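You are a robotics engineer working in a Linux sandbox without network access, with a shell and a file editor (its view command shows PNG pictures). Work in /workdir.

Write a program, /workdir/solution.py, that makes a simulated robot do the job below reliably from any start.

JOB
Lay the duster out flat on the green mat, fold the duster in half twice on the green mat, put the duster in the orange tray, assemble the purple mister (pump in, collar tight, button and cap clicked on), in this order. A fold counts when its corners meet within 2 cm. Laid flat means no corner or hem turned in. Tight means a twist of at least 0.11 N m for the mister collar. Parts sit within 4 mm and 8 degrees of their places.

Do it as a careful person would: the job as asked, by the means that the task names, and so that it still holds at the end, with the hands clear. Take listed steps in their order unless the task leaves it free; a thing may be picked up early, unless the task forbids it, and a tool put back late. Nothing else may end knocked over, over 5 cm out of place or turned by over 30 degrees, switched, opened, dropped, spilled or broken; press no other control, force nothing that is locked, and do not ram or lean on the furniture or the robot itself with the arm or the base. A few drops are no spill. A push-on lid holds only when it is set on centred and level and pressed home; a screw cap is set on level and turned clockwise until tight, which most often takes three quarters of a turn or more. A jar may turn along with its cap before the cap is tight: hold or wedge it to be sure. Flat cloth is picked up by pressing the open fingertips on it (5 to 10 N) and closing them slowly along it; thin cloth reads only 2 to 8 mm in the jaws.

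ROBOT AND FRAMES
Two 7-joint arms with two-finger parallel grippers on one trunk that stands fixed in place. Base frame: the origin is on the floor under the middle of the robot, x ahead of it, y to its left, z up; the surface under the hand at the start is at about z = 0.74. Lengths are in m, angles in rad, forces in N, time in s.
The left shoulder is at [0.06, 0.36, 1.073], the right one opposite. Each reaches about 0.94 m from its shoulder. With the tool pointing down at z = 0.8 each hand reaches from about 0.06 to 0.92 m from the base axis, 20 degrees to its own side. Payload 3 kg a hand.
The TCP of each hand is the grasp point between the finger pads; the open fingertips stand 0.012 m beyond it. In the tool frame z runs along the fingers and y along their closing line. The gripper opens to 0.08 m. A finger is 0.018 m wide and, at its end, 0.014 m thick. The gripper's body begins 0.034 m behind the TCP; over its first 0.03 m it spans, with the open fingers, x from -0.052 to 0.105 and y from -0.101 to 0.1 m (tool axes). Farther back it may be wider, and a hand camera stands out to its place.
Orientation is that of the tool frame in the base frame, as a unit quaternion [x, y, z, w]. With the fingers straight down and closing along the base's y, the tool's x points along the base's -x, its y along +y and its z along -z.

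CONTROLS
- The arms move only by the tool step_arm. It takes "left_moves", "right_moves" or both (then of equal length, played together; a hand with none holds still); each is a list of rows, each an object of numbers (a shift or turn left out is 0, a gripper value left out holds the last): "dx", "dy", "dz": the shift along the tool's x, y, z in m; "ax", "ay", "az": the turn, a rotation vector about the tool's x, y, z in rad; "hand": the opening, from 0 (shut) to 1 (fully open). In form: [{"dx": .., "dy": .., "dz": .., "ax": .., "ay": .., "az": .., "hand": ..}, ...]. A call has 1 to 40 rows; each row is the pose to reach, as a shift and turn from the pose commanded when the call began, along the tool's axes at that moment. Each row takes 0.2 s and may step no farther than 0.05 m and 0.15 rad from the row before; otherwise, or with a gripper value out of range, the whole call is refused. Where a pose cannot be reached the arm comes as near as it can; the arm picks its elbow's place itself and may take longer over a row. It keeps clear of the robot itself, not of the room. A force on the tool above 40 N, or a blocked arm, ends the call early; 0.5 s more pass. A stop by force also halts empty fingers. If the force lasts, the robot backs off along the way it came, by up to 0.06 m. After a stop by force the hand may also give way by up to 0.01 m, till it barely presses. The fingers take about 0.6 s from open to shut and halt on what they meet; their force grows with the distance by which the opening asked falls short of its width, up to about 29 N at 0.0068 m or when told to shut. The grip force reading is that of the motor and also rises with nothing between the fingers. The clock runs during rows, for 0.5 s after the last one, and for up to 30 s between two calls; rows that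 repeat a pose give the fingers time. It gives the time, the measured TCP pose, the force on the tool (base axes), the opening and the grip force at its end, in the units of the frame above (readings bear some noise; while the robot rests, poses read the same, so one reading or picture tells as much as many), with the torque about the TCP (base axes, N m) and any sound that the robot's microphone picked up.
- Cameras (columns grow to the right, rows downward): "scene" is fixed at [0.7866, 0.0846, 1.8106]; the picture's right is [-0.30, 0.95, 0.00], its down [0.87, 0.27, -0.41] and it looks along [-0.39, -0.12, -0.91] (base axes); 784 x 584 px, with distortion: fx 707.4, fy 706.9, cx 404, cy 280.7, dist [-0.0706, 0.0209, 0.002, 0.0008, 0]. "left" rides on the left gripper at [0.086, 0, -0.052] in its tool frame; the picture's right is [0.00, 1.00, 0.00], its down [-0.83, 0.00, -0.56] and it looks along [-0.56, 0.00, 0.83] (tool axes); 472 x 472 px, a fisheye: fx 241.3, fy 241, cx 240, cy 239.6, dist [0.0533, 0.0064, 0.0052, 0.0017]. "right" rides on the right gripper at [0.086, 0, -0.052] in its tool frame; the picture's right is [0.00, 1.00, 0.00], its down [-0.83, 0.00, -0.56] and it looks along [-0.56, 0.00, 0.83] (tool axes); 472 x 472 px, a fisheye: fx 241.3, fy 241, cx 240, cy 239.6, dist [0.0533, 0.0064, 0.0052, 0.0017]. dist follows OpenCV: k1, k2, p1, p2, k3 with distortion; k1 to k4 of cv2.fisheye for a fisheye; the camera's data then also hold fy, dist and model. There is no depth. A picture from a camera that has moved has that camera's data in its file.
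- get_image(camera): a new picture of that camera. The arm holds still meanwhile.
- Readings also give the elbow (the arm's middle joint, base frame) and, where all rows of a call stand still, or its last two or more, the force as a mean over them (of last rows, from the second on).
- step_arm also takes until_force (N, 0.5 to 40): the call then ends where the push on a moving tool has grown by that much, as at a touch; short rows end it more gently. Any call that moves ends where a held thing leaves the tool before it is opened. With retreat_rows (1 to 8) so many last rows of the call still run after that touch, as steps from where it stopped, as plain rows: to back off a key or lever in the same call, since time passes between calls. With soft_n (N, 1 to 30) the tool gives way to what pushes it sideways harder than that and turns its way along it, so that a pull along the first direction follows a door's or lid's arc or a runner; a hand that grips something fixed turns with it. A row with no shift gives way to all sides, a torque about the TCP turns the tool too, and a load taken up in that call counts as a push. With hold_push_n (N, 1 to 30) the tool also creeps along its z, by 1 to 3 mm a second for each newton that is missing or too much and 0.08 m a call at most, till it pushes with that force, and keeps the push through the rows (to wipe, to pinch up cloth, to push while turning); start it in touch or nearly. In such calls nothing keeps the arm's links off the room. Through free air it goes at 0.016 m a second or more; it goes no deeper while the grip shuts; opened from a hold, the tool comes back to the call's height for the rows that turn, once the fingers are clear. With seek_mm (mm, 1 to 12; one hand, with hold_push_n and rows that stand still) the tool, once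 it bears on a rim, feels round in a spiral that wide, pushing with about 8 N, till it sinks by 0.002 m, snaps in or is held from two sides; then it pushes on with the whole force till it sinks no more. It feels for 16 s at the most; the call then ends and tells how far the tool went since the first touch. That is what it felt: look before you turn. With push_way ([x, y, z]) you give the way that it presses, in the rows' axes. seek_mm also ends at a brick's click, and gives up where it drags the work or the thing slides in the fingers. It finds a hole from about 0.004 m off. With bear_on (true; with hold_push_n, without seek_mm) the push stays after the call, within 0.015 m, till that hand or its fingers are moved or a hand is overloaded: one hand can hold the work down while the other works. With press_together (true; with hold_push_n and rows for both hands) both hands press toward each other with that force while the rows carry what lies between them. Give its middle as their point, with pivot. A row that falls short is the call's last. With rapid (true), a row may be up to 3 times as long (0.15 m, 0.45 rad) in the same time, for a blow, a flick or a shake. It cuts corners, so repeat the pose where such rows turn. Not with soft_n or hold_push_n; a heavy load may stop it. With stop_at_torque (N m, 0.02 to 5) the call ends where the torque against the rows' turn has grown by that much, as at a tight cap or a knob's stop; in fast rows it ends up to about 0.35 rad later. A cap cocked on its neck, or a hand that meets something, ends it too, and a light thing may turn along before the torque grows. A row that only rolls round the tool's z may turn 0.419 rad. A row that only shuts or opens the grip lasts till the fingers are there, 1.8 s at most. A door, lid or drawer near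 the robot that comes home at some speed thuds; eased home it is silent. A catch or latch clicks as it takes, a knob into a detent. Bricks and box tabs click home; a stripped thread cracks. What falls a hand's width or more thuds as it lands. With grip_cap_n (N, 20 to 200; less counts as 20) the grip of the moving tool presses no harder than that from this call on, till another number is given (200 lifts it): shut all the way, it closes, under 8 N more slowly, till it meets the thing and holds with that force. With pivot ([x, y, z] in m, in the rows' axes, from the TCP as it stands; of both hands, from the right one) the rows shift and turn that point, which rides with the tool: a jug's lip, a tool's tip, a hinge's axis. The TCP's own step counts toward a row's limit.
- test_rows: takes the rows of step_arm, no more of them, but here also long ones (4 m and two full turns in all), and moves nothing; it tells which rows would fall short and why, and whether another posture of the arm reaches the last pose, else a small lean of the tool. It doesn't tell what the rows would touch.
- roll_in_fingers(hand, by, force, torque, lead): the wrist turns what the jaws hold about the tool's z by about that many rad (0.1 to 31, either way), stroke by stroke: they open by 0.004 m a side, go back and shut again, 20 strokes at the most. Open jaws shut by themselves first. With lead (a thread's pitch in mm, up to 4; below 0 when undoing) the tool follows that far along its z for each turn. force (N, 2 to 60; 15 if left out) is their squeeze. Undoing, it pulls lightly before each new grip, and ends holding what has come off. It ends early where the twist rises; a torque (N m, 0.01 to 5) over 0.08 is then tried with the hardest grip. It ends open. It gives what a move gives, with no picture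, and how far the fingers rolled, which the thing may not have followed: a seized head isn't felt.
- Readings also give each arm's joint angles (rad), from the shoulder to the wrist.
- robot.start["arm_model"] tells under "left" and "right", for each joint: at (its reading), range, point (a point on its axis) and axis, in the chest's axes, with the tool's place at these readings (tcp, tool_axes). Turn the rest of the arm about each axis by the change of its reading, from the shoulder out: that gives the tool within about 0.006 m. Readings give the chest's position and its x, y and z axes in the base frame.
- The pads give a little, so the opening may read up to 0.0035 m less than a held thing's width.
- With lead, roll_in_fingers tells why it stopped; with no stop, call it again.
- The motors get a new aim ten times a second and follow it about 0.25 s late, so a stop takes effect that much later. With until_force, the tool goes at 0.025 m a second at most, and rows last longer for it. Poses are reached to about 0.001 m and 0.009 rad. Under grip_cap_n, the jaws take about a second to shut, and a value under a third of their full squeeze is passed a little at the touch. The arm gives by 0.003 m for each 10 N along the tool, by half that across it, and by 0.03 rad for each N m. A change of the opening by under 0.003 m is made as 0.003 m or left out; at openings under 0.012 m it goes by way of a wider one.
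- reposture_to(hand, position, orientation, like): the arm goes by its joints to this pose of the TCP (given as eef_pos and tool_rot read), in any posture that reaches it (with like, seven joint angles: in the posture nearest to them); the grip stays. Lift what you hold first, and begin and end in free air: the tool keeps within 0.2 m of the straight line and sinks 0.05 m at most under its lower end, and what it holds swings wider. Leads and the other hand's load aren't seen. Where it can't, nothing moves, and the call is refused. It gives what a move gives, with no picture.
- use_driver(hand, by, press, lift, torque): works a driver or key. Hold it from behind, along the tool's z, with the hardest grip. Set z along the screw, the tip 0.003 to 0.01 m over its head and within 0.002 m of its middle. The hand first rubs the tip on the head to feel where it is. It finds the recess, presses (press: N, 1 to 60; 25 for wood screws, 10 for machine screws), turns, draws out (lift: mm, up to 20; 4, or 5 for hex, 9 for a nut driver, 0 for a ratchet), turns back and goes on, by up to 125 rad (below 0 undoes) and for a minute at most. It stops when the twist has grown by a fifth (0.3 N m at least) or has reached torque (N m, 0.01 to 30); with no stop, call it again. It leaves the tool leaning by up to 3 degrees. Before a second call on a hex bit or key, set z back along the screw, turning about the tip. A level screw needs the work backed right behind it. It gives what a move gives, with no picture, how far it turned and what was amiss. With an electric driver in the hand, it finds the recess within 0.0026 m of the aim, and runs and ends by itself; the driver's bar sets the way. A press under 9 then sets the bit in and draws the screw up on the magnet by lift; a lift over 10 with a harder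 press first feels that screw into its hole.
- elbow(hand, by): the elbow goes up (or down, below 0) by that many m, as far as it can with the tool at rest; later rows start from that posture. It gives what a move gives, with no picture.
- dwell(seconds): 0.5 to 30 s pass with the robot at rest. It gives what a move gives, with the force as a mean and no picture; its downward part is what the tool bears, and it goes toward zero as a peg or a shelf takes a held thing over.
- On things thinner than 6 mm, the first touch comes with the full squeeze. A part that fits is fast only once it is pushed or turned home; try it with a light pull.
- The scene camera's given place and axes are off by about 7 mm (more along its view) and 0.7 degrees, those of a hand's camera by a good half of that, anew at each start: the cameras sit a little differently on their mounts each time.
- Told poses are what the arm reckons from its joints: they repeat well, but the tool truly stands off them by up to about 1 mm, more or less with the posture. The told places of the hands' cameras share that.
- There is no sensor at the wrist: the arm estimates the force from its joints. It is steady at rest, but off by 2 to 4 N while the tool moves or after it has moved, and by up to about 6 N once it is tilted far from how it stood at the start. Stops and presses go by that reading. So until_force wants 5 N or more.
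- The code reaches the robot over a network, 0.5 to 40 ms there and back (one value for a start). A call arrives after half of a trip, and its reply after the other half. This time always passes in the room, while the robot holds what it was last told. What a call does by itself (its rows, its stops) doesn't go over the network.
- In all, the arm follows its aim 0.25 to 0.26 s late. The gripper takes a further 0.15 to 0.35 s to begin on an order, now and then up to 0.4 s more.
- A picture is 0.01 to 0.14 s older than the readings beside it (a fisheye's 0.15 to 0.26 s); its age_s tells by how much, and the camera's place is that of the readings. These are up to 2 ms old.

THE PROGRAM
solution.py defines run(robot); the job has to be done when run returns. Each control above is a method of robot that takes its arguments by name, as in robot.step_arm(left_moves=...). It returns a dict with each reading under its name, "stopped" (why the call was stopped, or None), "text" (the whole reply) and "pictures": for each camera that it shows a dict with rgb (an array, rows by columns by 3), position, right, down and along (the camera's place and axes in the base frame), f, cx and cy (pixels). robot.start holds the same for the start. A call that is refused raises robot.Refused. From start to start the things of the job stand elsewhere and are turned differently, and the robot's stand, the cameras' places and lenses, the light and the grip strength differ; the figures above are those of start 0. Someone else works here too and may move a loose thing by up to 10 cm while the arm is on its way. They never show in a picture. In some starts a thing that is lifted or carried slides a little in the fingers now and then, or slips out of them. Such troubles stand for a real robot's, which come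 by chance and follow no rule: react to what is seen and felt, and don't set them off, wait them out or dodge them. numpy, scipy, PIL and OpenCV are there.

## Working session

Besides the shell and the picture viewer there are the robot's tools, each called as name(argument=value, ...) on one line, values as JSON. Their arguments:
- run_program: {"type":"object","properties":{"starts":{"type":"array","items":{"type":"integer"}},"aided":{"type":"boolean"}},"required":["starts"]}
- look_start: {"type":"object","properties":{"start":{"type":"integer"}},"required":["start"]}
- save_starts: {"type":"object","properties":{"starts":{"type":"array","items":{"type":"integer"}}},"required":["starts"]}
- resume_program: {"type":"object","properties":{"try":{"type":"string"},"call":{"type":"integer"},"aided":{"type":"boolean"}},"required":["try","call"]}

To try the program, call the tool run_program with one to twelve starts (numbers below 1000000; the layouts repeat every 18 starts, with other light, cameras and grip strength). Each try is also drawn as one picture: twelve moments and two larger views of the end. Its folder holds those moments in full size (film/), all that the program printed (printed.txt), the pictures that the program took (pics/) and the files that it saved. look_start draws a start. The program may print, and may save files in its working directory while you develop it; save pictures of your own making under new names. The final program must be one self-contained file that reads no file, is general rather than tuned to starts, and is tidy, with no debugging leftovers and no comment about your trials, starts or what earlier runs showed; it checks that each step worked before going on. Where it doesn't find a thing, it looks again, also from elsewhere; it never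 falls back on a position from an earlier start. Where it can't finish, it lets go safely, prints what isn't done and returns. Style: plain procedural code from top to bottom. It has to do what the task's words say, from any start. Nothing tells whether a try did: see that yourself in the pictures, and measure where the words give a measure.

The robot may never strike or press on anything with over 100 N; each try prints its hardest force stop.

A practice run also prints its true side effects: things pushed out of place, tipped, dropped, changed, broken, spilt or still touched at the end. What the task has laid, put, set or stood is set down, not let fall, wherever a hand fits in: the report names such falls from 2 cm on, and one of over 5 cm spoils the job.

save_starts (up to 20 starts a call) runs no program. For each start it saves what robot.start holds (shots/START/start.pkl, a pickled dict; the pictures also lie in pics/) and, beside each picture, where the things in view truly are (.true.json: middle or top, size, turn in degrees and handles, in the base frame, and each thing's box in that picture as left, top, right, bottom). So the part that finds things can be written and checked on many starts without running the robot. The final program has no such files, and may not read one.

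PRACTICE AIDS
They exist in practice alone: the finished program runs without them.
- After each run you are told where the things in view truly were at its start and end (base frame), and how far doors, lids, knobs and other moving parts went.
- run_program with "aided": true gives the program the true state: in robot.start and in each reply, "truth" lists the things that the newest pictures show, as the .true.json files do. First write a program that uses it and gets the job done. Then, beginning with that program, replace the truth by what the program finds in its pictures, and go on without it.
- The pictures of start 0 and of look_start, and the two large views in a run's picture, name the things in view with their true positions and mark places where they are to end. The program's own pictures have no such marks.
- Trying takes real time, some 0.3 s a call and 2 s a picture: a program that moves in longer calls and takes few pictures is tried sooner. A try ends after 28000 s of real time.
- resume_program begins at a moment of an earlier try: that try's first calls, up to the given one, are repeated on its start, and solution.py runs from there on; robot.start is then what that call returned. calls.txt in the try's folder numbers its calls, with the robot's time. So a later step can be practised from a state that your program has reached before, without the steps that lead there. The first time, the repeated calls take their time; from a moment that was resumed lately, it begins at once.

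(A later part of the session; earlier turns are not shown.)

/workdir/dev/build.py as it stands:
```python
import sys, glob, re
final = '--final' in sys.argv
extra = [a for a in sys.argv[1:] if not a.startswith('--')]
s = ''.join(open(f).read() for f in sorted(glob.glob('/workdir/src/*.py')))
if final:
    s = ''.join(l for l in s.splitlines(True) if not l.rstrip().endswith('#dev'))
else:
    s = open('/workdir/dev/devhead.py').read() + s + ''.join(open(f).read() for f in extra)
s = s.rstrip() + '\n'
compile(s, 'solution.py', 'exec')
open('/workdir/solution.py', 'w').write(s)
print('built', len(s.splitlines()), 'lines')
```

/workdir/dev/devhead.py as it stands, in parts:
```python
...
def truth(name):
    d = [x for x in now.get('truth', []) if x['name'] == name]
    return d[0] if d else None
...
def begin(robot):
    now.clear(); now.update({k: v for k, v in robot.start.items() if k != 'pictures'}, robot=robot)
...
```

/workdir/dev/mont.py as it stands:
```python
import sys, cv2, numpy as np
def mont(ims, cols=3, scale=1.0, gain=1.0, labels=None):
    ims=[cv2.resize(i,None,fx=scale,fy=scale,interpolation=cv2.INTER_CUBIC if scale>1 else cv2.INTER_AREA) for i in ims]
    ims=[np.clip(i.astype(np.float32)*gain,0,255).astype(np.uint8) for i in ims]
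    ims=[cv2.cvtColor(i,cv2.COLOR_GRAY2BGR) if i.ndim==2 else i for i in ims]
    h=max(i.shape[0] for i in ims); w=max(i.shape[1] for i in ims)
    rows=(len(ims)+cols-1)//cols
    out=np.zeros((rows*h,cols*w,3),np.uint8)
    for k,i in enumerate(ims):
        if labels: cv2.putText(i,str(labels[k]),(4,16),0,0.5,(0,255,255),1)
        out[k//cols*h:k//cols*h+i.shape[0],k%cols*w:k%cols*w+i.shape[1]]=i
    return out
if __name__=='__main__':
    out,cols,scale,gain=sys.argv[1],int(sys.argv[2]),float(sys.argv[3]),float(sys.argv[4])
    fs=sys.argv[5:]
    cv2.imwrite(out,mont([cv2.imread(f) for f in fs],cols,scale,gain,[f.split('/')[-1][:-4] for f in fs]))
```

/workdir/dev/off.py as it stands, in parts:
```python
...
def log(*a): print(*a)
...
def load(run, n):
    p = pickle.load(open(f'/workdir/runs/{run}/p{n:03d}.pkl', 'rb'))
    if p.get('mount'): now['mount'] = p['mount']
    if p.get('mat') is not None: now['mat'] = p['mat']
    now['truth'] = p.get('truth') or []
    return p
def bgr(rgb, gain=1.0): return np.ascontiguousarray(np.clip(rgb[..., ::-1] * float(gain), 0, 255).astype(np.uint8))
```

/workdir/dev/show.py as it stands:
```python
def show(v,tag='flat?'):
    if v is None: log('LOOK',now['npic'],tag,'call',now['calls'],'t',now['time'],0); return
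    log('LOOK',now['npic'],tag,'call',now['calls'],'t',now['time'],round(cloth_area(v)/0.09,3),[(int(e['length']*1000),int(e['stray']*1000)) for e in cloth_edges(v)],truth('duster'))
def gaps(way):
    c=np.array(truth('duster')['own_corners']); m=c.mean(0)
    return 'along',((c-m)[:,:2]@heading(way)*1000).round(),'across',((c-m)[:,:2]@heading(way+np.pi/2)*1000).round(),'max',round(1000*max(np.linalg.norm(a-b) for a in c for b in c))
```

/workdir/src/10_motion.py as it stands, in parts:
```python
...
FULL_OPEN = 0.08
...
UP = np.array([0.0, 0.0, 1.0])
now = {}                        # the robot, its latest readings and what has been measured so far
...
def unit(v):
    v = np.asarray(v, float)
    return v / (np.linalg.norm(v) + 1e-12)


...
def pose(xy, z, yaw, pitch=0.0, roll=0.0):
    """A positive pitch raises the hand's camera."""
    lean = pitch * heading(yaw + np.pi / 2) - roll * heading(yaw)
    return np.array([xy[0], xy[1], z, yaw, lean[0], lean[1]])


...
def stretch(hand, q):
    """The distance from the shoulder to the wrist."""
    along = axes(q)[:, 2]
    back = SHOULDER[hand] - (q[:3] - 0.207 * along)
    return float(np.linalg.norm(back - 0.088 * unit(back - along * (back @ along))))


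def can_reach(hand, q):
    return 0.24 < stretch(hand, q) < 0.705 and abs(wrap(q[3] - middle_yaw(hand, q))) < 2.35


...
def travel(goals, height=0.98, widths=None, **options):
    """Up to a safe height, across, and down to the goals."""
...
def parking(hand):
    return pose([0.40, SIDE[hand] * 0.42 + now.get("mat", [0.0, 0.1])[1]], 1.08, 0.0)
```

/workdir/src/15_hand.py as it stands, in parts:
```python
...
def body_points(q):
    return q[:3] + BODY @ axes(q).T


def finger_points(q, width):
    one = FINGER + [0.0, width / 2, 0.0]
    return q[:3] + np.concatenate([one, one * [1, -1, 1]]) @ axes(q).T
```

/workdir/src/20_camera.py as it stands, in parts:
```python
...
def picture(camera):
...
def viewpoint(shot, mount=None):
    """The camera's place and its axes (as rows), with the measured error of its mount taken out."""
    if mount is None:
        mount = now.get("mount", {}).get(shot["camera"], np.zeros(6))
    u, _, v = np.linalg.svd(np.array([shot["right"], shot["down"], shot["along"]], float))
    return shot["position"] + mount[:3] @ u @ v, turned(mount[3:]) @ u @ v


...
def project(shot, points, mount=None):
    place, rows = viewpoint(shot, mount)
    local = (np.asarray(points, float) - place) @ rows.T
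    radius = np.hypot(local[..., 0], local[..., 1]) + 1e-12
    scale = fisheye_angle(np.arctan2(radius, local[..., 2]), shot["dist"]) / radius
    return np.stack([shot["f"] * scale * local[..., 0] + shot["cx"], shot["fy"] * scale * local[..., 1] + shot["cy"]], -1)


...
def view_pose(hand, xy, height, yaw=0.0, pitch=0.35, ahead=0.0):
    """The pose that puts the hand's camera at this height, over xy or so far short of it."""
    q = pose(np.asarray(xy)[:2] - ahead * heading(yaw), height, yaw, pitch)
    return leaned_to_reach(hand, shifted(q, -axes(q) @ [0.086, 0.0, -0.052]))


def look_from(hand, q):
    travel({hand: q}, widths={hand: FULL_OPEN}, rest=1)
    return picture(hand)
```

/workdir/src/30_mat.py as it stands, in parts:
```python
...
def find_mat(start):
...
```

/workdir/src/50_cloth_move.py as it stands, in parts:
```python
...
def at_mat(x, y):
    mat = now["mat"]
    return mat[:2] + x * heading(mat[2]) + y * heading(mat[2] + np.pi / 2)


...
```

```bash
cd /workdir; cat src/50_cloth_move.py
```

```text
# ---------------------------------------------------------------- handling the duster

DUSTER = 0.30                   # its side
WIDE = 0.056                    # the opening for a pinch that can be smoothed out again
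HEM_INSET, END_INSET = 0.042, 0.02
FLAP = 0.045                    # so much of a pinched hem hangs below the fingertips
TOUCH = MAT_TOP + TIP + 0.002   # the TCP's height with the fingertips on one layer
LIGHT = (0.002, 0.0, -0.002, -0.003)
FIRM = (-0.002, -0.003, -0.0035)
CLUTTER = 0.803                 # beside the mat the hands stay above this height


def at_mat(x, y):
    mat = now["mat"]
    return mat[:2] + x * heading(mat[2]) + y * heading(mat[2] + np.pi / 2)


def is_clear(q):
    """Whether the hand's body keeps off the bottle and above what stands beside the mat."""
    points = body_points(q)
    beside = np.abs((points[:, :2] - now["mat"][:2]) @ heading(now["mat"][2] + np.pi / 2)) > now["mat"][3] + 0.006
    near = np.linalg.norm(points[:, :2] - now["bottle"][:2], axis=1) < 0.036
    return not ((beside & (points[:, 2] < CLUTTER)) | (near & (points[:, 2] < 0.885))).any()


def reachable(hand, q):
    """The pose, leaning as far as the arm needs, and raised so that the hand's body clears the mat."""
    q = leaned_to_reach(hand, q)
    return shifted(q, [0, 0, max(0.0, MAT_TOP + 0.012 - body_points(q)[:, 2].min())])


def pinch_pose(hand, xy, yaws, pitches=(0.1, 0.0, 0.22, -0.12, -0.25)):
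    """The first pose with one of these yaws and pitches in which the hand can pinch at xy; None if there is none."""
    for yaw in yaws:
        for pitch in pitches:
            q = unwound(hand, pose(xy, TOUCH + 0.007 * max(0.0, abs(pitch) - 0.1), yaw, pitch))
            if can_reach(hand, q) and is_clear(q):
                return q
    return None


def corner_pose(hand, tip, along, inward, insets=(END_INSET, HEM_INSET)):
    """The pose on a corner with the fingers closing across its hem; along leads from the tip along that hem."""
    return pinch_pose(hand, tip + insets[0] * along + insets[1] * inward, bearing(along) + np.array([0.0, 0.12, -0.12, 0.24, -0.24]))


def holding(hands, least=0.0009):
    return all(least < opening(hand) < 0.02 for hand in hands)


def press_along(poses, step, widths=None):
    """Fingertips on cloth meet brief jolts; the move is taken up again after them."""
    for _ in range(3):
        if not follow({hand: [q] for hand, q in poses.items()}, step, 0.14, widths, rest=1):
            break


def pinch(poses, heights=FIRM, width=WIDE, least=0.0017):
    """Set the open fingertips on the cloth and close them, at each of these heights in turn till all hands have cloth."""
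    if any(q is None for q in poses.values()):
        log("MISS no pinch pose", poses)  #dev
        return False
    if travel({hand: shifted(q, [0, 0, 0.04]) for hand, q in poses.items()}, widths=dict.fromkeys(poses, width), rest=1):
        return False
    empty = list(poses)
    for number, height in enumerate(heights):
        if number:
            set_jaws(dict.fromkeys(empty, width))
        else:
            follow({hand: [shifted(poses[hand], [0, 0, 0.012])] for hand in empty}, 0.03, 0.14)
        for _ in range(4):
            if max(map(opening, empty)) > 0.014:
                press_along({hand: shifted(poses[hand], [0, 0, height]) for hand in empty if opening(hand) > 0.014}, 0.005)
            if not set_jaws(dict.fromkeys(empty, 0.0))["stopped"]:
                break
        log("PINCH", height, [(hand, float(tool(hand)[2].round(4)), opening(hand), now[hand + "_force"][2]) for hand in empty])  #dev
        empty = [hand for hand in poses if not holding([hand], least)]
        if not empty:
            break
    return holding(poses)


def lift(hands, by=0.08):
    return follow({hand: [leaned_to_reach(hand, shifted(tool(hand), [0, 0, by]))] for hand in hands}, 0.04, 0.14)


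def let_go(hands, width=0.04):
    """Open and rise. Shutting and opening once more frees cloth that clings to a pad."""
    set_jaws(dict.fromkeys(hands, width))
    lift(hands)
    set_jaws(dict.fromkeys(hands, 0.0))
    set_jaws(dict.fromkeys(hands, width))


def look_at_duster():
    travel({"right": parking("right")})
    return cloth_view(look_from("left", view_pose("left", now["mat"][:2], 1.14, 0.0, 0.4)))


def hanging_shape(shots, top):
    """The points under the hand at which all the pictures show the duster."""
    line = np.arange(-0.15, 0.15, 0.004)
    points = np.stack(np.meshgrid(top[0] + line, top[1] + line, top[2] - np.arange(0.1, 0.42, 0.004), indexing="ij"), -1)
    votes, empty = 0, False
    for shot in shots:
        red, blue, _ = tints(shot["rgb"])
        woven = grown(closed(opened((red > 0.3) & (blue > -0.2) & (blue < 0.25), 1), 13), 1)
        pixels = project(shot, points)
        seen, hit = in_sight(shot, pixels), sample(woven.astype(np.uint8), pixels) > 0
        votes, empty = votes + (seen & hit), empty | (seen & ~hit)
    labels, count = ndimage.label((votes >= 2) & ~empty, np.ones((3, 3, 3)))
    sizes = np.bincount(labels.ravel())[1:]
    return points[labels == 1 + np.argmax(sizes)] if count and sizes.max() > 300 else None


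def take_any_edge(view, attempt):
    """The left hand pinches the outline: of a heap anywhere, else a little way from a corner."""
    depth = ndimage.distance_transform_edt(view["mask"]) * view["cell"]
    places = cell_places(view)
    middle, ring = places[view["mask"]].mean(0), places[np.abs(depth - 0.026) < 0.001]
    spots = [tip["at"] + 0.09 * tip[way] for tip in cloth_tips(view) if is_corner(tip) for way in ("ahead", "behind")]
    way = heading((2.2, 1.0, 3.3, 0.2)[attempt % 4])
    spread = cloth_area(view) > 0.4 * DUSTER ** 2
    if spread and spots:
        spot = ring[np.argmin(np.linalg.norm(ring - max(spots, key=lambda spot: spot @ way), axis=1))]
    else:
        spot = ring[np.argmax(ring @ way)]
    yaws = bearing(middle - spot) + np.add.outer([0.0, 0.3, -0.3, 0.7, -0.7, 1.2, -1.2], [0.0, np.pi]).ravel()
    return pinch({"left": pinch_pose("left", spot, yaws)}, *((FIRM, 0.045) if spread and attempt else (LIGHT, 0.034)))


def take_lowest_corner():
    """The left hand hangs the duster up and the right one takes its lowest point, which is a corner."""
    top = leaned_to_reach("left", pose(at_mat(-0.05, 0.0), 1.36, -1.2))
    move("left", shifted(tool("left"), [0, 0, 0.12]), unwound("left", top), step=0.06)
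    shots = []
    for yaw in (0.6, 2.1, 1.35):
        swing("right", view_pose("right", top[:2], 1.13, yaw, -0.75, 0.28))
        set_jaws({"right": FULL_OPEN})
        shots.append(picture("right"))
    shape = hanging_shape(shots, top)
    if shape is None or not holding(["left"]):
        return False
    lowest = shape[:, 2].min()
    grip = shape[np.abs(shape[:, 2] - lowest - 0.022) < 0.005].mean(0)
    log("HANG", top[:3], "lowest", shape[shape[:, 2] < lowest + 0.003].mean(0), "grip", grip, truth("duster"))  #dev
    goal = pose(grip[:2], grip[2], 1.7, -1.3)
    swing("right", shifted(goal, np.r_[-0.11 * heading(1.7), -0.01]))
    creep("right", shifted(goal, np.r_[-0.02 * heading(1.7), -0.01]), goal, rest=1)
    set_jaws({"right": 0.0})
    log("TAKEN", opening("left"), opening("right"), truth("duster"))  #dev
    return holding(HANDS)


def held_pair(middle, way, z, span, pitches=(0.0, 0.0)):
    """The two hands' poses, side by side and facing this way, with their cameras outward."""
    return {hand: reachable(hand, pose(middle + SIDE[hand] * span / 2 * heading(way + np.pi / 2), z, way - SIDE[hand] * np.pi / 2, pitch))
            for hand, pitch in zip(HANDS, pitches)}


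def move_pair(steps, *limits, hands=HANDS, **options):
    return follow({hand: [unwound(hand, step[hand]) for step in steps] for hand in hands}, *limits, **options)


def hands_apart():
    return float(np.linalg.norm(tool("left")[:3] - tool("right")[:3]))


def laying_arc(start, end, high, low):
    """Places and heights along which hanging cloth is drawn onto a top, its lower end first and always a little taut."""
    return [(start + (end - start) * share, low + (high - low) * (1 - share ** 1.5)) for share in np.linspace(0.0, 1.0, 12)]


def lay_down(arc):
    """Both hands hang the duster up over the arc's beginning and follow the arc. Tells whether they still hold it."""
    here, there = {hand: tool(hand) for hand in HANDS}, {hand: unwound(hand, arc[0][hand]) for hand in HANDS}
    lines = [(poses["left"] - poses["right"])[:2] for poses in (here, there)]
    ready = []
    for share in np.linspace(0.1, 1.0, 6):
        between = {hand: here[hand] + share * (there[hand] - here[hand]) for hand in HANDS}
        middle = (between["left"] + between["right"])[:2] / 2
        span = np.linalg.norm(lines, axis=1) @ [1 - share, share]
        half = span / 2 * heading(bearing(lines[0]) + share * wrap(bearing(lines[1]) - bearing(lines[0])))
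        ready.append({hand: reachable(hand, np.r_[middle + SIDE[hand] * half, there[hand][2] + 0.05, between[hand][3:]]) for hand in HANDS})
    stop = move_pair(ready + arc[:1], 0.05, 0.2, rest=2)
    log("READY", stop, opening("left"), opening("right"), truth("duster"))  #dev
    if now.get("peek"): picture("left"); picture("right")  #dev
    if stop or not holding(HANDS):
        return False
    stop = move_pair(arc[1:], 0.045, 0.14)
    log("LAID", stop, opening("left"), opening("right"), truth("duster"))  #dev
    if now.get("peek"): picture("left"); picture("right")  #dev
    return not stop and holding(HANDS)


def put_hem_down(hands, forward):
    """The hem hangs from the pinch as a flap; drawing back on the way down lays it out ahead."""
    steps = ((0.003, 0.017), (0.02, 0.027), (0.04, 0.037))
    follow({hand: [shifted(tool(hand), np.r_[-back * forward, -down]) for back, down in steps] for hand in hands}, 0.012, 0.14)
    let_go(hands, 0.03)


def tug(corners):
    """Shut fingertips press on the very corners and draw them along the mat; corners gives each hand's pose and shift."""
    poses = {hand: q for hand, (q, _) in corners.items()}
    if travel({hand: shifted(q, [0, 0, 0.03]) for hand, q in poses.items()}, 0.9, dict.fromkeys(poses, 0.0), rest=1):
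        return
    follow({hand: [shifted(q, [0, 0, 0.01])] for hand, q in poses.items()}, 0.03, 0.14)
    press_along({hand: shifted(q, [0, 0, -0.001]) for hand, q in poses.items()}, 0.005)
    press_along({hand: shifted(q, np.r_[by, -0.001]) for hand, (q, by) in corners.items()}, 0.01)
    log("TUGGED", {h: c[1].round(3) for h, c in corners.items()}, [now[h + "_force"] for h in corners], truth("duster"))  #dev
    lift(list(poses))


def slack_corners(view):
    """With three edges smooth and the nearest one slack: for each hand the pose on its corner and the way that this has to go."""
    edges = cloth_edges(view, 4)
    if len(edges) < 4:
        return {}
    number = int(np.argmin([abs(edge["inward"]) for edge in edges]))
    hem, right_side, far, left_side = edges[number:] + edges[:number]
    if min(edge["length"] for edge in edges) < DUSTER - 0.1 or far["length"] < DUSTER - 0.02:
        return {}
    inward = -heading(far["inward"])
    corners = {}
    for hand, tip, side in zip(HANDS, hem["tips"], (left_side, right_side)):
        along = heading(bearing(inward) - SIDE[hand] * np.pi / 2)
        short = np.maximum([DUSTER - side["length"], (DUSTER - hem["length"]) / 2], 0.0)
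        q = corner_pose(hand, tip["end"], along, inward, (0.009, 0.011))
        if q is not None:
            corners[hand] = (q, -(short[0] + 0.004) * inward - (short[1] + 0.007) * along)
    return corners


def give_up_grips():
    """Lower whatever the hands hold onto the middle of the mat, and let go."""
    for hand in ("right", "left"):
        if holding([hand]) and not (hand == "right" and holding(["left"])):
            other = "left" if hand == "right" else "right"
            let_go([other])
            travel({other: parking(other)}, 1.08)
            yaw = -SIDE[hand] * 1.2
            steps = [unwound(hand, reachable(hand, pose(at_mat(x, 0.0), z, yaw))) for x, z in ((0.06, 1.17), (0.04, 1.0), (-0.06, 0.78))]
            move(hand, *steps, step=0.05)
        let_go([hand])


def take_second_corner():
    """Laid down by both hands, the duster is a triangle. Its tip is the corner next to the right hand's."""
    taut, way = np.clip(hands_apart(), 0.22, 0.4), 0.12
    span = min(taut, 0.29)
    end = at_mat(-0.125, -0.115) + span / 2 * heading(way + np.pi / 2)
    move_pair([held_pair(end + 0.12 * heading(way), way, 1.15, taut)], 0.05, 0.2, rest=2)
    if not lay_down([held_pair(middle, way, z, span) for middle, z in laying_arc(end + 0.28 * heading(way), end, 1.01, 0.8)]):
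        return False
    set_jaws({"left": 0.04})
    aside = shifted(pose(at_mat(-0.135, -0.125), 0.815, np.pi / 2), [0, 0, 0, 0, 0.1, -0.35])
    creep("left", shifted(tool("left"), [0.03, 0, 0.1]), step=0.04)
    swing("right", aside)
    view = cloth_view(look_from("left", view_pose("left", at_mat(0.01, 0.1), 1.14, -0.3, 0.4)))
    tips = [] if view is None else [tip for tip in cloth_tips(view) if is_corner(tip, 2.0)]
    tips = [tip for tip in tips if 0.17 < np.linalg.norm(tip["at"] - aside[:2]) < 0.32 and tip["behind"] @ unit(aside[:2] - tip["at"]) > 0.8]
    log("APEX", now["npic"], [(t["at"] - now["mat"][:2], t["angle"], np.linalg.norm(t["at"] - aside[:2])) for t in tips], truth("duster"))  #dev
    if not tips:
        return False
    tip = min(tips, key=lambda tip: bearing(tip["at"] - aside[:2]))
    inward = heading(bearing(tip["behind"]) - np.pi / 2)
    return pinch({"left": corner_pose("left", tip["at"], tip["behind"], inward)}) and not lift(HANDS, 0.1)


def lay_out_left_side():
    """Held by two neighbouring corners, the duster is laid down aslant, so that the hem under the left hand lies smooth."""
    way, end = 1.0, at_mat(-0.029, 0.102)
    arc = []
    for place, z in laying_arc(end - 0.27 * heading(way), end, 1.0, TOUCH + FLAP):
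        for facing in way - np.arange(0.0, 0.6, 0.02):
            right = reachable("right", pose(place + 0.252 * heading(facing - np.pi / 2), z + 0.02, facing + np.pi / 2))
            if np.linalg.norm(right[4:]) < 0.6:
                break
        arc.append({"left": pose(place, z, way - np.pi / 2), "right": right})
    if not lay_down(arc):
        return False
    put_hem_down(HANDS, heading(way))
    return True


def hem_grips(view):
    """The two hands' poses for the corners of the best whole, straight hem that they can take; None if there is none."""
    hems = [edge for edge in cloth_edges(view) if abs(edge["length"] - DUSTER) < 0.016 and edge["stray"] < 0.016
            and abs(edge["inward"]) < 1.1 and all(is_corner(tip, 1.6) for tip in edge["tips"])]
    for hem in sorted(hems, key=lambda edge: abs(edge["length"] - DUSTER) + 0.005 * abs(edge["inward"])):
        poses = {hand: corner_pose(hand, tip["at"], heading(hem["inward"] - SIDE[hand] * np.pi / 2), heading(hem["inward"]))
                 for hand, tip in zip(HANDS, hem["tips"])}
        if all(q is not None for q in poses.values()):
            return poses
    return None


def spread_out(poses):
    """Both hands take a hem by its corners, hang the duster up and draw it onto the mat."""
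    if not pinch(poses):
        return False
    span = hands_apart() - 0.002
    start = at_mat(min(0.2, 0.845 - now["mat"][0]), 0.02)
    arc = [held_pair(middle, 0.0, z, span, (0.1, 0.1)) for middle, z in laying_arc(start, at_mat(-0.09, 0.02), 1.0, TOUCH + FLAP)]
    if lift(HANDS, 0.12) or not lay_down(arc):
        return False
    put_hem_down(HANDS, -heading(0.0))
    return True


def is_square(view, sides, slack):
    """Whether the duster lies on the mat with four clean corners and sides of these lengths."""
    edges = cloth_edges(view)
    lengths = np.sort([edge["length"] for edge in edges])
    return (len(edges) == 4 and all(is_corner(edge["tips"][0]) and edge["stray"] < slack + 0.004 for edge in edges)
            and np.abs(lengths - np.repeat(sorted(sides), 2)).max() < slack and on_mat(cloth_rim(view), -0.004).all())


def lay_flat():
    """Returns the view of the flat duster, or None."""
    passes = 0
    for attempt in range(14):
        view = look_at_duster()
        show(view)  #dev
        if view is None:
            return None
        if is_square(view, (DUSTER, DUSTER), 0.011):
            return view
        poses = hem_grips(view) if passes < 2 else None
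        passes = passes + 1 if poses else 0
        if poses:
            done = spread_out(poses)
        else:
            done = take_any_edge(view, attempt) and take_lowest_corner() and take_second_corner() and lay_out_left_side()
        if not done:
            log("MISS")  #dev
            give_up_grips()
        if attempt >= now.get("most", 99): return None  #dev
    return None


def middle_line(view, facing):
    """The middles of the duster's left and right edges, for one who faces this way, and the way from the right one to the left."""
    edges = sorted(cloth_edges(view, 4), key=lambda edge: np.sin(edge["inward"] - facing))
    left, right = ((edge["tips"][0]["at"] + edge["tips"][1]["at"]) / 2 for edge in (edges[0], edges[-1]))
    return left, right, unit(left - right)


def hang_and_lay_back(span, middle, way, pitches, layers):
    """The hands lift the line that they hold till the halves hang together, and lay these down by drawing back."""
    hang = MAT_TOP + TIP + DUSTER / 2 - 0.022
    end, low = middle - (DUSTER / 4 - 0.022) * heading(way), TOUCH + 0.002 * layers + 0.002
    arc = [held_pair(place, way, z, span, pitches) for place, z in laying_arc(end + 0.165 * heading(way), end, hang + 0.008, low)]
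    line = (tool("left") - tool("right"))[:2]
    lifted = held_pair(tool("right")[:2] + line / 2, bearing(line) - np.pi / 2, hang + 0.03, span, pitches)
    if move_pair([lifted], 0.04, 0.14) or not lay_down(arc):
        return False
    let_go(HANDS, 0.03)
    return True


def fold_once(view):
    left, right, across = middle_line(view, 0.0)
    poses = {"left": pinch_pose("left", left - 0.017 * across, [bearing(-across)]),
             "right": pinch_pose("right", right + 0.017 * across, [bearing(across)])}
    return pinch(poses, FIRM, 0.045) and hang_and_lay_back(hands_apart() - 0.006, at_mat(-0.025, -0.005), np.pi / 4, (0.1, 0.1), 2)


def fold_again(view):
    """A pinch takes the top layer only. So the right hand lifts the first fold, which raises a ridge of both layers for the left hand."""
    left, right, across = middle_line(view, -np.pi / 4)
    ridge = pinch_pose("left", left - 0.018 * across, [bearing(-across)], (-0.55,))
    fold = pinch_pose("right", right + 0.012 * across, [bearing(across)], (-0.33,))
    if ridge is None or fold is None:
        return False
    if travel({"left": shifted(ridge, np.r_[0.04 * across, 0.06]), "right": shifted(fold, [0, 0, 0.06])}, widths={"left": 0.07}):
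        return False
    if not pinch({"right": fold}, FIRM, 0.045) or creep("right", shifted(fold, [0, 0, 0.072])):
        return False
    if creep("left", shifted(ridge, [0, 0, 0.06]), shifted(ridge, [0, 0, 0.021]), rest=1):
        return False
    if now.get("peek"): picture("left")  #dev
    set_jaws({"left": 0.0})
    if now.get("peek"): picture("left")  #dev
    span = hands_apart() - 0.003
    return holding(HANDS) and hang_and_lay_back(span, at_mat(0.0, 0.0), -np.pi / 4, (-0.2, -0.33), 4)


# ---------------------------------------------------------------- the tray

TRAY_SIDE, TRAY_RIM, TRAY_FLOOR = 0.21, 0.775, 0.744


def look_for_tray():
    """The tray's middle and turn, or None."""
    spots = [at_mat(0.12, -0.3), at_mat(0.0, -0.5), at_mat(0.15, -0.55), at_mat(0.1, 0.0)]
    for _ in range(6):
        spot = spots.pop(0) if spots else None
        if spot is None:
            break
        view = top_view(look_from("right", view_pose("right", spot, 1.15, 0.0, 0.28, 0.07)), spot, 0.4, TRAY_RIM, 0.002)
        red, blue, _ = tints(view["rgb"])
        for patch in patches(opened((red > 0.28) & (blue < -0.55) & view["seen"], 4), 1500)[:1]:
            box = to_world(view, cv2.boxPoints(cv2.minAreaRect(outline(patch))))
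            log("TRAYBOX", now["npic"], box.mean(0), np.linalg.norm(box - np.roll(box, 1, 0), axis=1), truth("duster tray"))  #dev
            if np.abs(np.linalg.norm(box - np.roll(box, 1, 0), axis=1) - TRAY_SIDE).max() < 0.014:
                return box.mean(0), wrap(4 * bearing(box[1] - box[0])) / 4
            spots.insert(0, box.mean(0))
    return None


def carry_to_tray(view):
    """The right hand's fingers slide along the mat from both sides of the open corner, and so take all four layers.
    The duster is peeled off the mat and drawn onto the tray's floor, from corner to corner."""
    travel({"left": parking("left")})
    tray = look_for_tray()
    tips = [edge["tips"][0]["at"] for edge in cloth_edges(view, 4)]
    tip = max(tips, key=lambda tip: tip[0])
    inward = bearing(np.mean(tips, 0) - tip)
    q = pinch_pose("right", tip + 0.031 * heading(inward), [inward], (0.0, 0.1, 0.2))
    if tray is None or not pinch({"right": q}, FIRM[:1], FULL_OPEN):
        return False
    if now.get("peek"): picture("right")  #dev
    peel = laying_arc(q[:2] + 0.14 * heading(inward), q[:2], 0.96, TOUCH)[::-1]
    creep("right", *(unwound("right", reachable("right", pose(place, z, inward, 4 * (z - TOUCH)))) for place, z in peel))
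    log("LIFTED", opening("right"), truth("duster"))  #dev
    if now.get("peek"): picture("right")  #dev
    middle, way = tray[0], tray[1] - np.pi / 4
    arc = laying_arc(middle - 0.09 * heading(way), middle + 0.075 * heading(way), 0.945, 0.768)
    arc = [unwound("right", reachable("right", pose(place, z, way + np.pi, 4 * (z - 0.768)))) for place, z in arc]
    if move("right", shifted(tool("right"), [0, 0, 0.06]), shifted(arc[0], [0, 0, 0.075]), step=0.04, turn=0.14) or creep("right", arc[0], rest=2):
        return False
    log("OVER", opening("right"), truth("duster"))  #dev
    if now.get("peek"): picture("right")  #dev
    creep("right", *arc[1:])
    let_go(["right"], 0.05)
    return True
```

```bash
cd /workdir; cat dev/off.py dev/raw.py dev/lg.sh; python3 - <<'E'
import pickle
p=pickle.load(open('runs/008_start2/p009.pkl','rb'))
for t in p['truth']: print(t)
print(p.keys())
E
```

```text
"""exec this for offline work"""
import sys, glob
sys.path.insert(0, '/workdir/dev')
exec(open('/workdir/dev/devhead.py').read() + ''.join(open(f).read() for f in sorted(glob.glob('/workdir/src/*.py'))))
from mont import mont
def log(*a): print(*a)
np.set_printoptions(suppress=True, linewidth=200)
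def load(run, n):
    p = pickle.load(open(f'/workdir/runs/{run}/p{n:03d}.pkl', 'rb'))
    if p.get('mount'): now['mount'] = p['mount']
    if p.get('mat') is not None: now['mat'] = p['mat']
    now['truth'] = p.get('truth') or []
    return p
def bgr(rgb, gain=1.0): return np.ascontiguousarray(np.clip(rgb[..., ::-1] * float(gain), 0, 255).astype(np.uint8))
exec(open('/workdir/dev/off.py').read())
# raw.py cols scale flip run:n,n ...
ims=[];lab=[]
for a in sys.argv[4:]:
    run,ns=a.split(':')
    for n in ns.split(','):
        if not os.path.exists(f'/workdir/runs/{run}/p{int(n):03d}.pkl'): continue
        p=load(run,int(n)); im=bgr(p['rgb'],min(2.0,210/np.percentile(p['rgb'],97)))
        d=truth('duster')
        if d and p['camera']!='scene':
            for i,c in enumerate(d['own_corners']):
                q=project(p,np.array(c)); 
                if np.abs(q).max()<2000: cv2.circle(im,tuple(int(x) for x in q),4,[(255,255,0),(0,255,255),(255,0,0),(0,255,0)][i],-1)
        if sys.argv[3]=='1': im=np.ascontiguousarray(im[::-1,::-1])
        ims.append(im); lab.append(f'{run[9:]}:{n}')
cv2.imwrite('/workdir/v/a.png',mont(ims,int(sys.argv[1]),float(sys.argv[2]),1,lab))
#!/bin/bash
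# usage: lg.sh run [pattern]  -> non-call lines of the log, truth shortened
grep -v '^#' runs/$1/log.txt | python3 -c "
import sys,re
for l in sys.stdin:
    l=re.sub(r\"\{'name': 'duster'.*?'own_corners': (\[\[.*?\]\]), 'lies_open': ([0-9.]+).*?\}\",r'\1 \2',l.rstrip())
    l=re.sub(r'(\d\.\d{4})\d+',r'\1',l); l=re.sub(r' +',' ',l).replace('array','')
    print(l[:${3:-330}])
" | grep -E "${2:-.}"
{'name': 'duster', 'centre': [0.567, 0.147, 0.767], 'corners': [[0.49, 0.101, 0.767], [0.633, 0.104, 0.761], [0.665, 0.218, 0.752], [0.578, 0.237, 0.748]], 'top_z': 0.824, 'own_corners': [[0.52, 0.11, 0.744], [0.502, 0.176, 0.754], [0.664, 0.186, 0.744], [0.619, 0.108, 0.744]], 'lies_open': 0.21}
{'name': 'green mat', 'top': [0.575, 0.118, 0.743], 'size': [0.39, 0.39], 'yaw': 90.0}
{'name': 'duster tray', 'top': [0.727, -0.222, 0.744], 'size': [0.196, 0.196], 'yaw': -92.0}
{'name': 'mister pump', 'centre': [0.509, -0.285, 0.817], 'size': [0.024, 0.024, 0.138], 'yaw': -90.0, 'tilt': 2, 'foot_top_z': [0.748, 0.886]}
{'name': 'mister collar', 'centre': [0.417, -0.316, 0.757], 'size': [0.032, 0.032, 0.025], 'yaw': -159.0, 'tilt': 21, 'foot_top_z': [0.738, 0.776]}
{'name': 'spray button', 'centre': [0.37, -0.204, 0.748], 'size': [0.016, 0.016, 0.017], 'yaw': 92.0, 'tilt': 0, 'foot_top_z': [0.74, 0.757]}
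{'name': 'mister cap', 'centre': [0.373, -0.128, 0.754], 'size': [0.029, 0.029, 0.035], 'yaw': 116.0, 'tilt': 90, 'foot_top_z': [0.74, 0.769]}
{'name': 'mister bottle', 'centre': [0.49, -0.138, 0.81], 'size': [0.052, 0.052, 0.125], 'yaw': -90.0, 'tilt': 0, 'foot_top_z': [0.748, 0.873]}
{'name': 'mister board', 'centre': [0.475, -0.2, 0.786], 'size': [0.21, 0.15, 0.093], 'yaw': -90.0, 'tilt': 0, 'foot_top_z': [0.74, 0.833]}
{'name': 'salt pot', 'centre': [0.505, -0.375, 0.767], 'size': [0.05, 0.05, 0.054], 'yaw': 90.0, 'tilt': 0, 'foot_top_z': [0.74, 0.794]}
{'name': 'coriander pot', 'centre': [0.585, -0.375, 0.767], 'size': [0.05, 0.05, 0.054], 'yaw': 90.0, 'tilt': 0, 'foot_top_z': [0.74, 0.794]}
{'name': 'turmeric pot', 'centre': [0.425, -0.375, 0.767], 'size': [0.05, 0.05, 0.054], 'yaw': 90.0, 'tilt': 0, 'foot_top_z': [0.74, 0.794]}
{'name': 'cumin pot', 'centre': [0.665, -0.375, 0.767], 'size': [0.05, 0.05, 0.054], 'yaw': 90.0, 'tilt': 0, 'foot_top_z': [0.74, 0.794]}
{'name': 'pepper pot', 'centre': [0.505, -0.457, 0.767], 'size': [0.05, 0.05, 0.054], 'yaw': 90.0, 'tilt': 0, 'foot_top_z': [0.74, 0.794]}
{'name': 'orange tray', 'centre': [0.727, -0.222, 0.757], 'size': [0.21, 0.21, 0.035], 'yaw': -92.0, 'tilt': 0, 'foot_top_z': [0.74, 0.775]}
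{'name': 'chilli pot', 'centre': [0.585, -0.457, 0.767], 'size': [0.05, 0.05, 0.054], 'yaw': 90.0, 'tilt': 0, 'foot_top_z': [0.74, 0.794]}
dict_keys(['position', 'right', 'down', 'along', 'f', 'cx', 'cy', 'fy', 'dist', 'model', 'age_s', 'rgb', 'camera', 'opening', 'tool', 'truth', 'mat', 'mount', 'call'])
```

```bash
cd /workdir; python3 dev/raw.py 3 1.0 0 008_start2:9,10,11 008_start13:9,10,12
```

```text
(no output)
```

View /workdir/v/a.png

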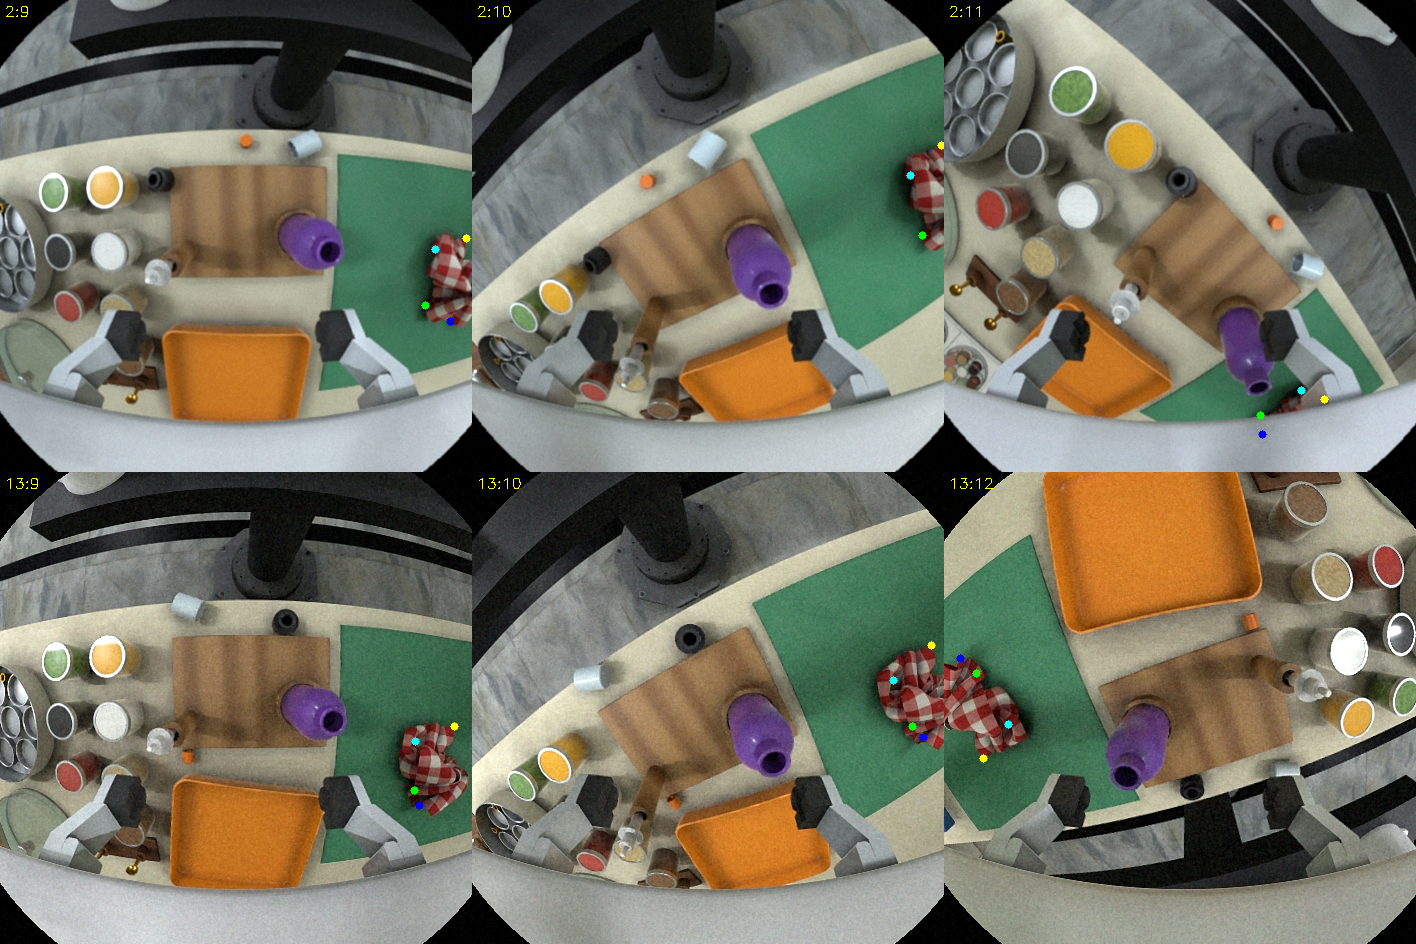

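```bash
cd /workdir; cat > dev/m1.py <<'E'
def run(robot):
    begin(robot)
    find_mat(robot.start)
    travel({'left': parking('left')})
    look_from('right', view_pose('right', at_mat(-0.1,-0.32), 1.1, 0.0, 0.35))
    T={n:truth(n) for n in ('mister bottle','mister pump','mister collar','spray button','mister cap')}
    log(T)
    log('CALL', now['calls'])
    b=np.array(T['mister bottle']['centre']); p=np.array(T['mister pump']['centre'])
    # side views
    for xy,h,yaw,pitch,ahead in ((b,0.885,0.0,-0.95,0.13),(b,0.97,0.0,0.0,0.065),(p,0.885,0.0,-0.95,0.12),(p,0.98,0.0,0.0,0.065)):
        q=view_pose('right',xy,h,yaw,pitch,ahead); log(q.round(3), can_reach('right',q))
        if pitch<-0.5:
            travel({'right':q},1.05,widths={'right':FULL_OPEN},rest=1); picture('right')
        else: look_from('right',q)
    for n in ('mister collar','spray button','mister cap'):
        c=np.array(T[n]['centre'])
        q=pose(c[:2]+[0.03,0],0.84,0.0,0.1)
        look_from('right',q)
E
cat dev/show.py dev/m1.py > dev/x.py; python3 dev/build.py dev/x.py; python3 - <<'E'
exec(open('/workdir/dev/off.py').read())
for pitch in (-0.95,):
    q=view_pose('right',[0.49,-0.04],0.885,0.0,pitch,0.13); print(q.round(3), body_points(q)[:,2].min(), body_points(q).max(0), finger_points(q,0.08).max(0), can_reach('right',q), stretch('right',q))
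q=view_pose('right',[0.49,-0.04],0.97,0.0,0,0.065);print(q.round(3), body_points(q)[:,2].min())
E
```

```text
built 1058 lines
[ 0.452 -0.04   0.925  0.    -0.    -0.95 ] 0.8616379786741333 [0.45224177 0.062      1.07764653] [0.46760933 0.026      0.95221089] True 0.31883449105119677
[ 0.511 -0.04   0.918  0.     0.     0.   ] 0.952
```

run_program(starts=[13], aided=true)

```text
start 13: the program ran to its end; ended at 75 s after 65 calls; force stops 0; side effects: none; picture: runs/037_start13/film.png
truly, at the start (base frame, m): duster middle [0.596, 0.2, 0.763], its own corners [[0.551, 0.163, 0.744], [0.524, 0.226, 0.766], [0.673, 0.2, 0.744], [0.639, 0.179, 0.745]], 19% lying open; green mat top [0.575, 0.218, 0.743], turned 90.0 degrees; duster tray top [0.701, -0.115, 0.744], turned -99.0 degrees; mister pump middle [0.509, -0.185, 0.817], turned -90.0 degrees; mister collar middle [0.384, -0.057, 0.752], turned -127.0 degrees; spray button middle [0.562, -0.187, 0.748], turned 91.0 degrees; mister cap middle [0.363, -0.181, 0.754], turned 67.0 degrees; spice spoon middle [0.736, -0.28, 0.779], turned -90.0 degrees; cumin pot middle [0.665, -0.275, 0.767], turned 90.0 degrees; coriander pot middle [0.585, -0.275, 0.767], turned 90.0 degrees; spice spoon middle [0.736, -0.35, 0.779], turned -90.0 degrees; chilli pot middle [0.585, -0.357, 0.767], turned 90.0 degrees; orange tray middle [0.701, -0.115, 0.757], turned -99.0 degrees; spoon rest middle [0.735, -0.315, 0.753], turned -90.0 degrees; salt pot middle [0.505, -0.275, 0.767], turned 90.0 degrees; pepper pot middle [0.505, -0.357, 0.767], turned 90.0 degrees
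truly, at the end (base frame, m): duster middle [0.596, 0.2, 0.763], its own corners [[0.551, 0.163, 0.744], [0.524, 0.226, 0.766], [0.673, 0.2, 0.744], [0.639, 0.179, 0.745]], 19% lying open; green mat top [0.575, 0.218, 0.743], turned 90.0 degrees; duster tray top [0.701, -0.115, 0.744], turned -99.0 degrees; mister pump middle [0.509, -0.185, 0.817], turned -90.0 degrees; mister collar middle [0.384, -0.057, 0.752], turned -127.0 degrees; spray button middle [0.562, -0.187, 0.748], turned 91.0 degrees; mister cap middle [0.363, -0.181, 0.754], turned 67.0 degrees; turmeric pot middle [0.425, -0.275, 0.767], turned 90.0 degrees; mister board middle [0.475, -0.1, 0.786], turned -90.0 degrees; salt pot middle [0.505, -0.275, 0.767], turned 90.0 degrees; mister bottle middle [0.49, -0.038, 0.81], turned -90.0 degrees; cardamom pot middle [0.425, -0.357, 0.767], turned 90.0 degrees; pepper pot middle [0.505, -0.357, 0.767], turned 90.0 degrees; coriander pot middle [0.585, -0.275, 0.767], turned 90.0 degrees; chilli pot middle [0.585, -0.357, 0.767], turned 90.0 degrees; cumin pot middle [0.665, -0.275, 0.767], turned 90.0 degrees
truly, parts that move: brown carton back bottom flap turns from 90 (shut) to 0 (open) degrees: 0 at the start, 0 to 0 on the way, 0 at the end; brown carton right bottom flap turns from 90 (shut) to 0 (open) degrees: -0 at the start, -0 to -0 on the way, -0 at the end; brown carton back wall turns from 90 (shut) to 0 (open) degrees: 178 at the start, 178 to 178 on the way, 178 at the end; brown carton right wall turns from 90 (shut) to 0 (open) degrees: 2 at the start, 2 to 2 on the way, 2 at the end; brown carton front bottom flap turns from 90 (shut) to 0 (open) degrees: 0 at the start, 0 to 0 on the way, 0 at the end; brown carton back top flap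 turns from 90 (shut) to 0 (open) degrees: 0 at the start, 0 to 0 on the way, 0 at the end; brown carton left bottom flap turns from 90 (shut) to 0 (open) degrees: 0 at the start, 0 to 0 on the way, 0 at the end
```

```bash
cd /workdir; cat > dev/crop.py <<'E'
exec(open('/workdir/dev/off.py').read())
# crop.py cols half_px zoom run:n:name ...   crops around a true thing (or x,y,z)
ims=[];lab=[]
cols,half,zoom=int(sys.argv[1]),int(sys.argv[2]),float(sys.argv[3])
for a in sys.argv[4:]:
    run,n,name=a.split(':'); p=load(run,int(n))
    if name[0] in '0123456789': c=np.array([float(x) for x in name.split(',')])
    elif name=='tcp': c=p['tool'][:3]
    else:
        t=[t for t in p['truth'] if name in t['name']][0]; c=np.array(t['centre'])
        if name in('bottle','pump'): c[2]=t['foot_top_z'][1]-0.02
    u=project(p,c); im=bgr(p['rgb'],min(2.0,210/np.percentile(p['rgb'],97)))
    M=np.array([[zoom,0,zoom*(half-u[0])],[0,zoom,zoom*(half-u[1])]])
    ims.append(cv2.warpAffine(im,M,(int(2*half*zoom),)*2,flags=cv2.INTER_CUBIC)); lab.append(f'{run[9:]}:{n}')
cv2.imwrite('/workdir/v/a.png',mont(ims,cols,1.0,1,lab))
E
grep -v '^#' runs/037_start13/log.txt | cut -c1-900; R=037_start13; python3 dev/crop.py 4 70 2.6 $R:10:bottle $R:11:bottle $R:12:pump $R:13:pump $R:14:collar $R:15:button $R:16:cap $R:13:button
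```

```text
mat [0.5744 0.2182 0.0049 0.1954] mounts [ 0.0026 -0.0034 -0.0043  0.0036 -0.0039  0.0072] [ 0.0037  0.0025 -0.0022  0.009  -0.0027  0.0043] points [142, 199, 113, 184, 146, 162, 121, 190] rms 0.7
{'mister bottle': {'name': 'mister bottle', 'centre': [0.49, -0.038, 0.81], 'size': [0.052, 0.052, 0.125], 'yaw': -90.0, 'tilt': 0, 'foot_top_z': [0.748, 0.873]}, 'mister pump': {'name': 'mister pump', 'centre': [0.509, -0.185, 0.817], 'size': [0.024, 0.024, 0.138], 'yaw': -90.0, 'tilt': 2, 'foot_top_z': [0.748, 0.886]}, 'mister collar': {'name': 'mister collar', 'centre': [0.384, -0.057, 0.752], 'size': [0.032, 0.032, 0.025], 'yaw': -127.0, 'tilt': 0, 'foot_top_z': [0.74, 0.765]}, 'spray button': {'name': 'spray button', 'centre': [0.562, -0.187, 0.748], 'size': [0.016, 0.016, 0.017], 'yaw': 91.0, 'tilt': 90, 'foot_top_z': [0.738, 0.757]}, 'mister cap': {'name': 'mister cap', 'centre': [0.363, -0.181, 0.754], 'size': [0.029, 0.029, 0.035], 'yaw': 67.0, 'tilt': 90, 'foot_top_z': [0.74, 0.769]}}
CALL 37
[ 0.452 -0.038  0.925  0.    -0.    -0.95 ] True
[ 0.511 -0.038  0.918  0.     0.     0.   ] True
[ 0.481 -0.185  0.925  0.    -0.    -0.95 ] True
[ 0.53  -0.185  0.928  0.     0.     0.   ] True
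```

View /workdir/v/a.png

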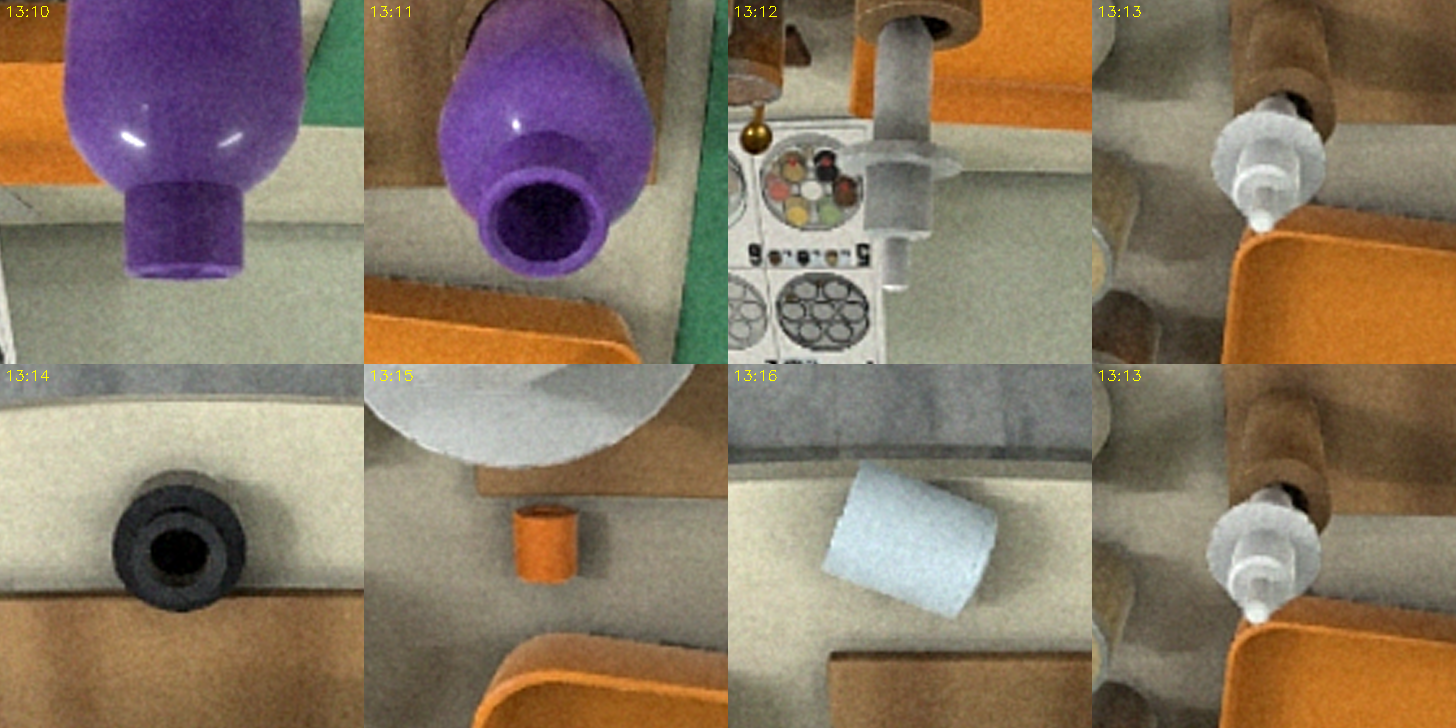

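```bash
cd /workdir; cat > dev/side.py <<'E'
exec(open('/workdir/dev/off.py').read())
# side.py run:n:x,y,z0,z1 ... rectified on the vertical plane through x,y ; 8 px/mm with 5 mm ticks
ims=[];lab=[]
S=float(os.environ.get('S',8))
for a in sys.argv[1:]:
    run,n,c=a.split(':'); p=load(run,int(n)); x,y,z0,z1=[float(v) for v in c.split(',')]
    place=viewpoint(p)[0]; d=unit(np.array([x,y])-place[:2]); s=np.array([d[1],-d[0],0])
    u=np.arange(-0.03,0.03,0.001/S); z=np.arange(z1,z0,-0.001/S)
    P=np.array([x,y,0])+u[None,:,None]*s+z[:,None,None]*UP
    px=project(p,P).astype(np.float32)
    im=cv2.remap(bgr(p['rgb'],min(2.0,210/np.percentile(p['rgb'],97))),px[...,0],px[...,1],cv2.INTER_CUBIC)
    for k in np.arange(np.ceil(z0*200),z1*200):
        r=int((z1-k/200)*1000*S); cv2.line(im,(0,r),(20,r),(0,255,255),1); cv2.putText(im,f'{k*5:.0f}',(22,r+4),0,0.4,(0,255,255),1)
    for k in range(-25,26,5):
        cc=int((30+k)*S); cv2.line(im,(cc,len(im)-1),(cc,len(im)-15),(0,255,255),1)
    ims.append(im); lab.append(a)
cv2.imwrite('/workdir/v/a.png',mont(ims,len(ims),1.0,1,lab))
E
python3 dev/side.py 037_start13:10:0.49,-0.038,0.82,0.9 037_start13:12:0.509,-0.185,0.82,0.9
```

```text
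(no output)
```

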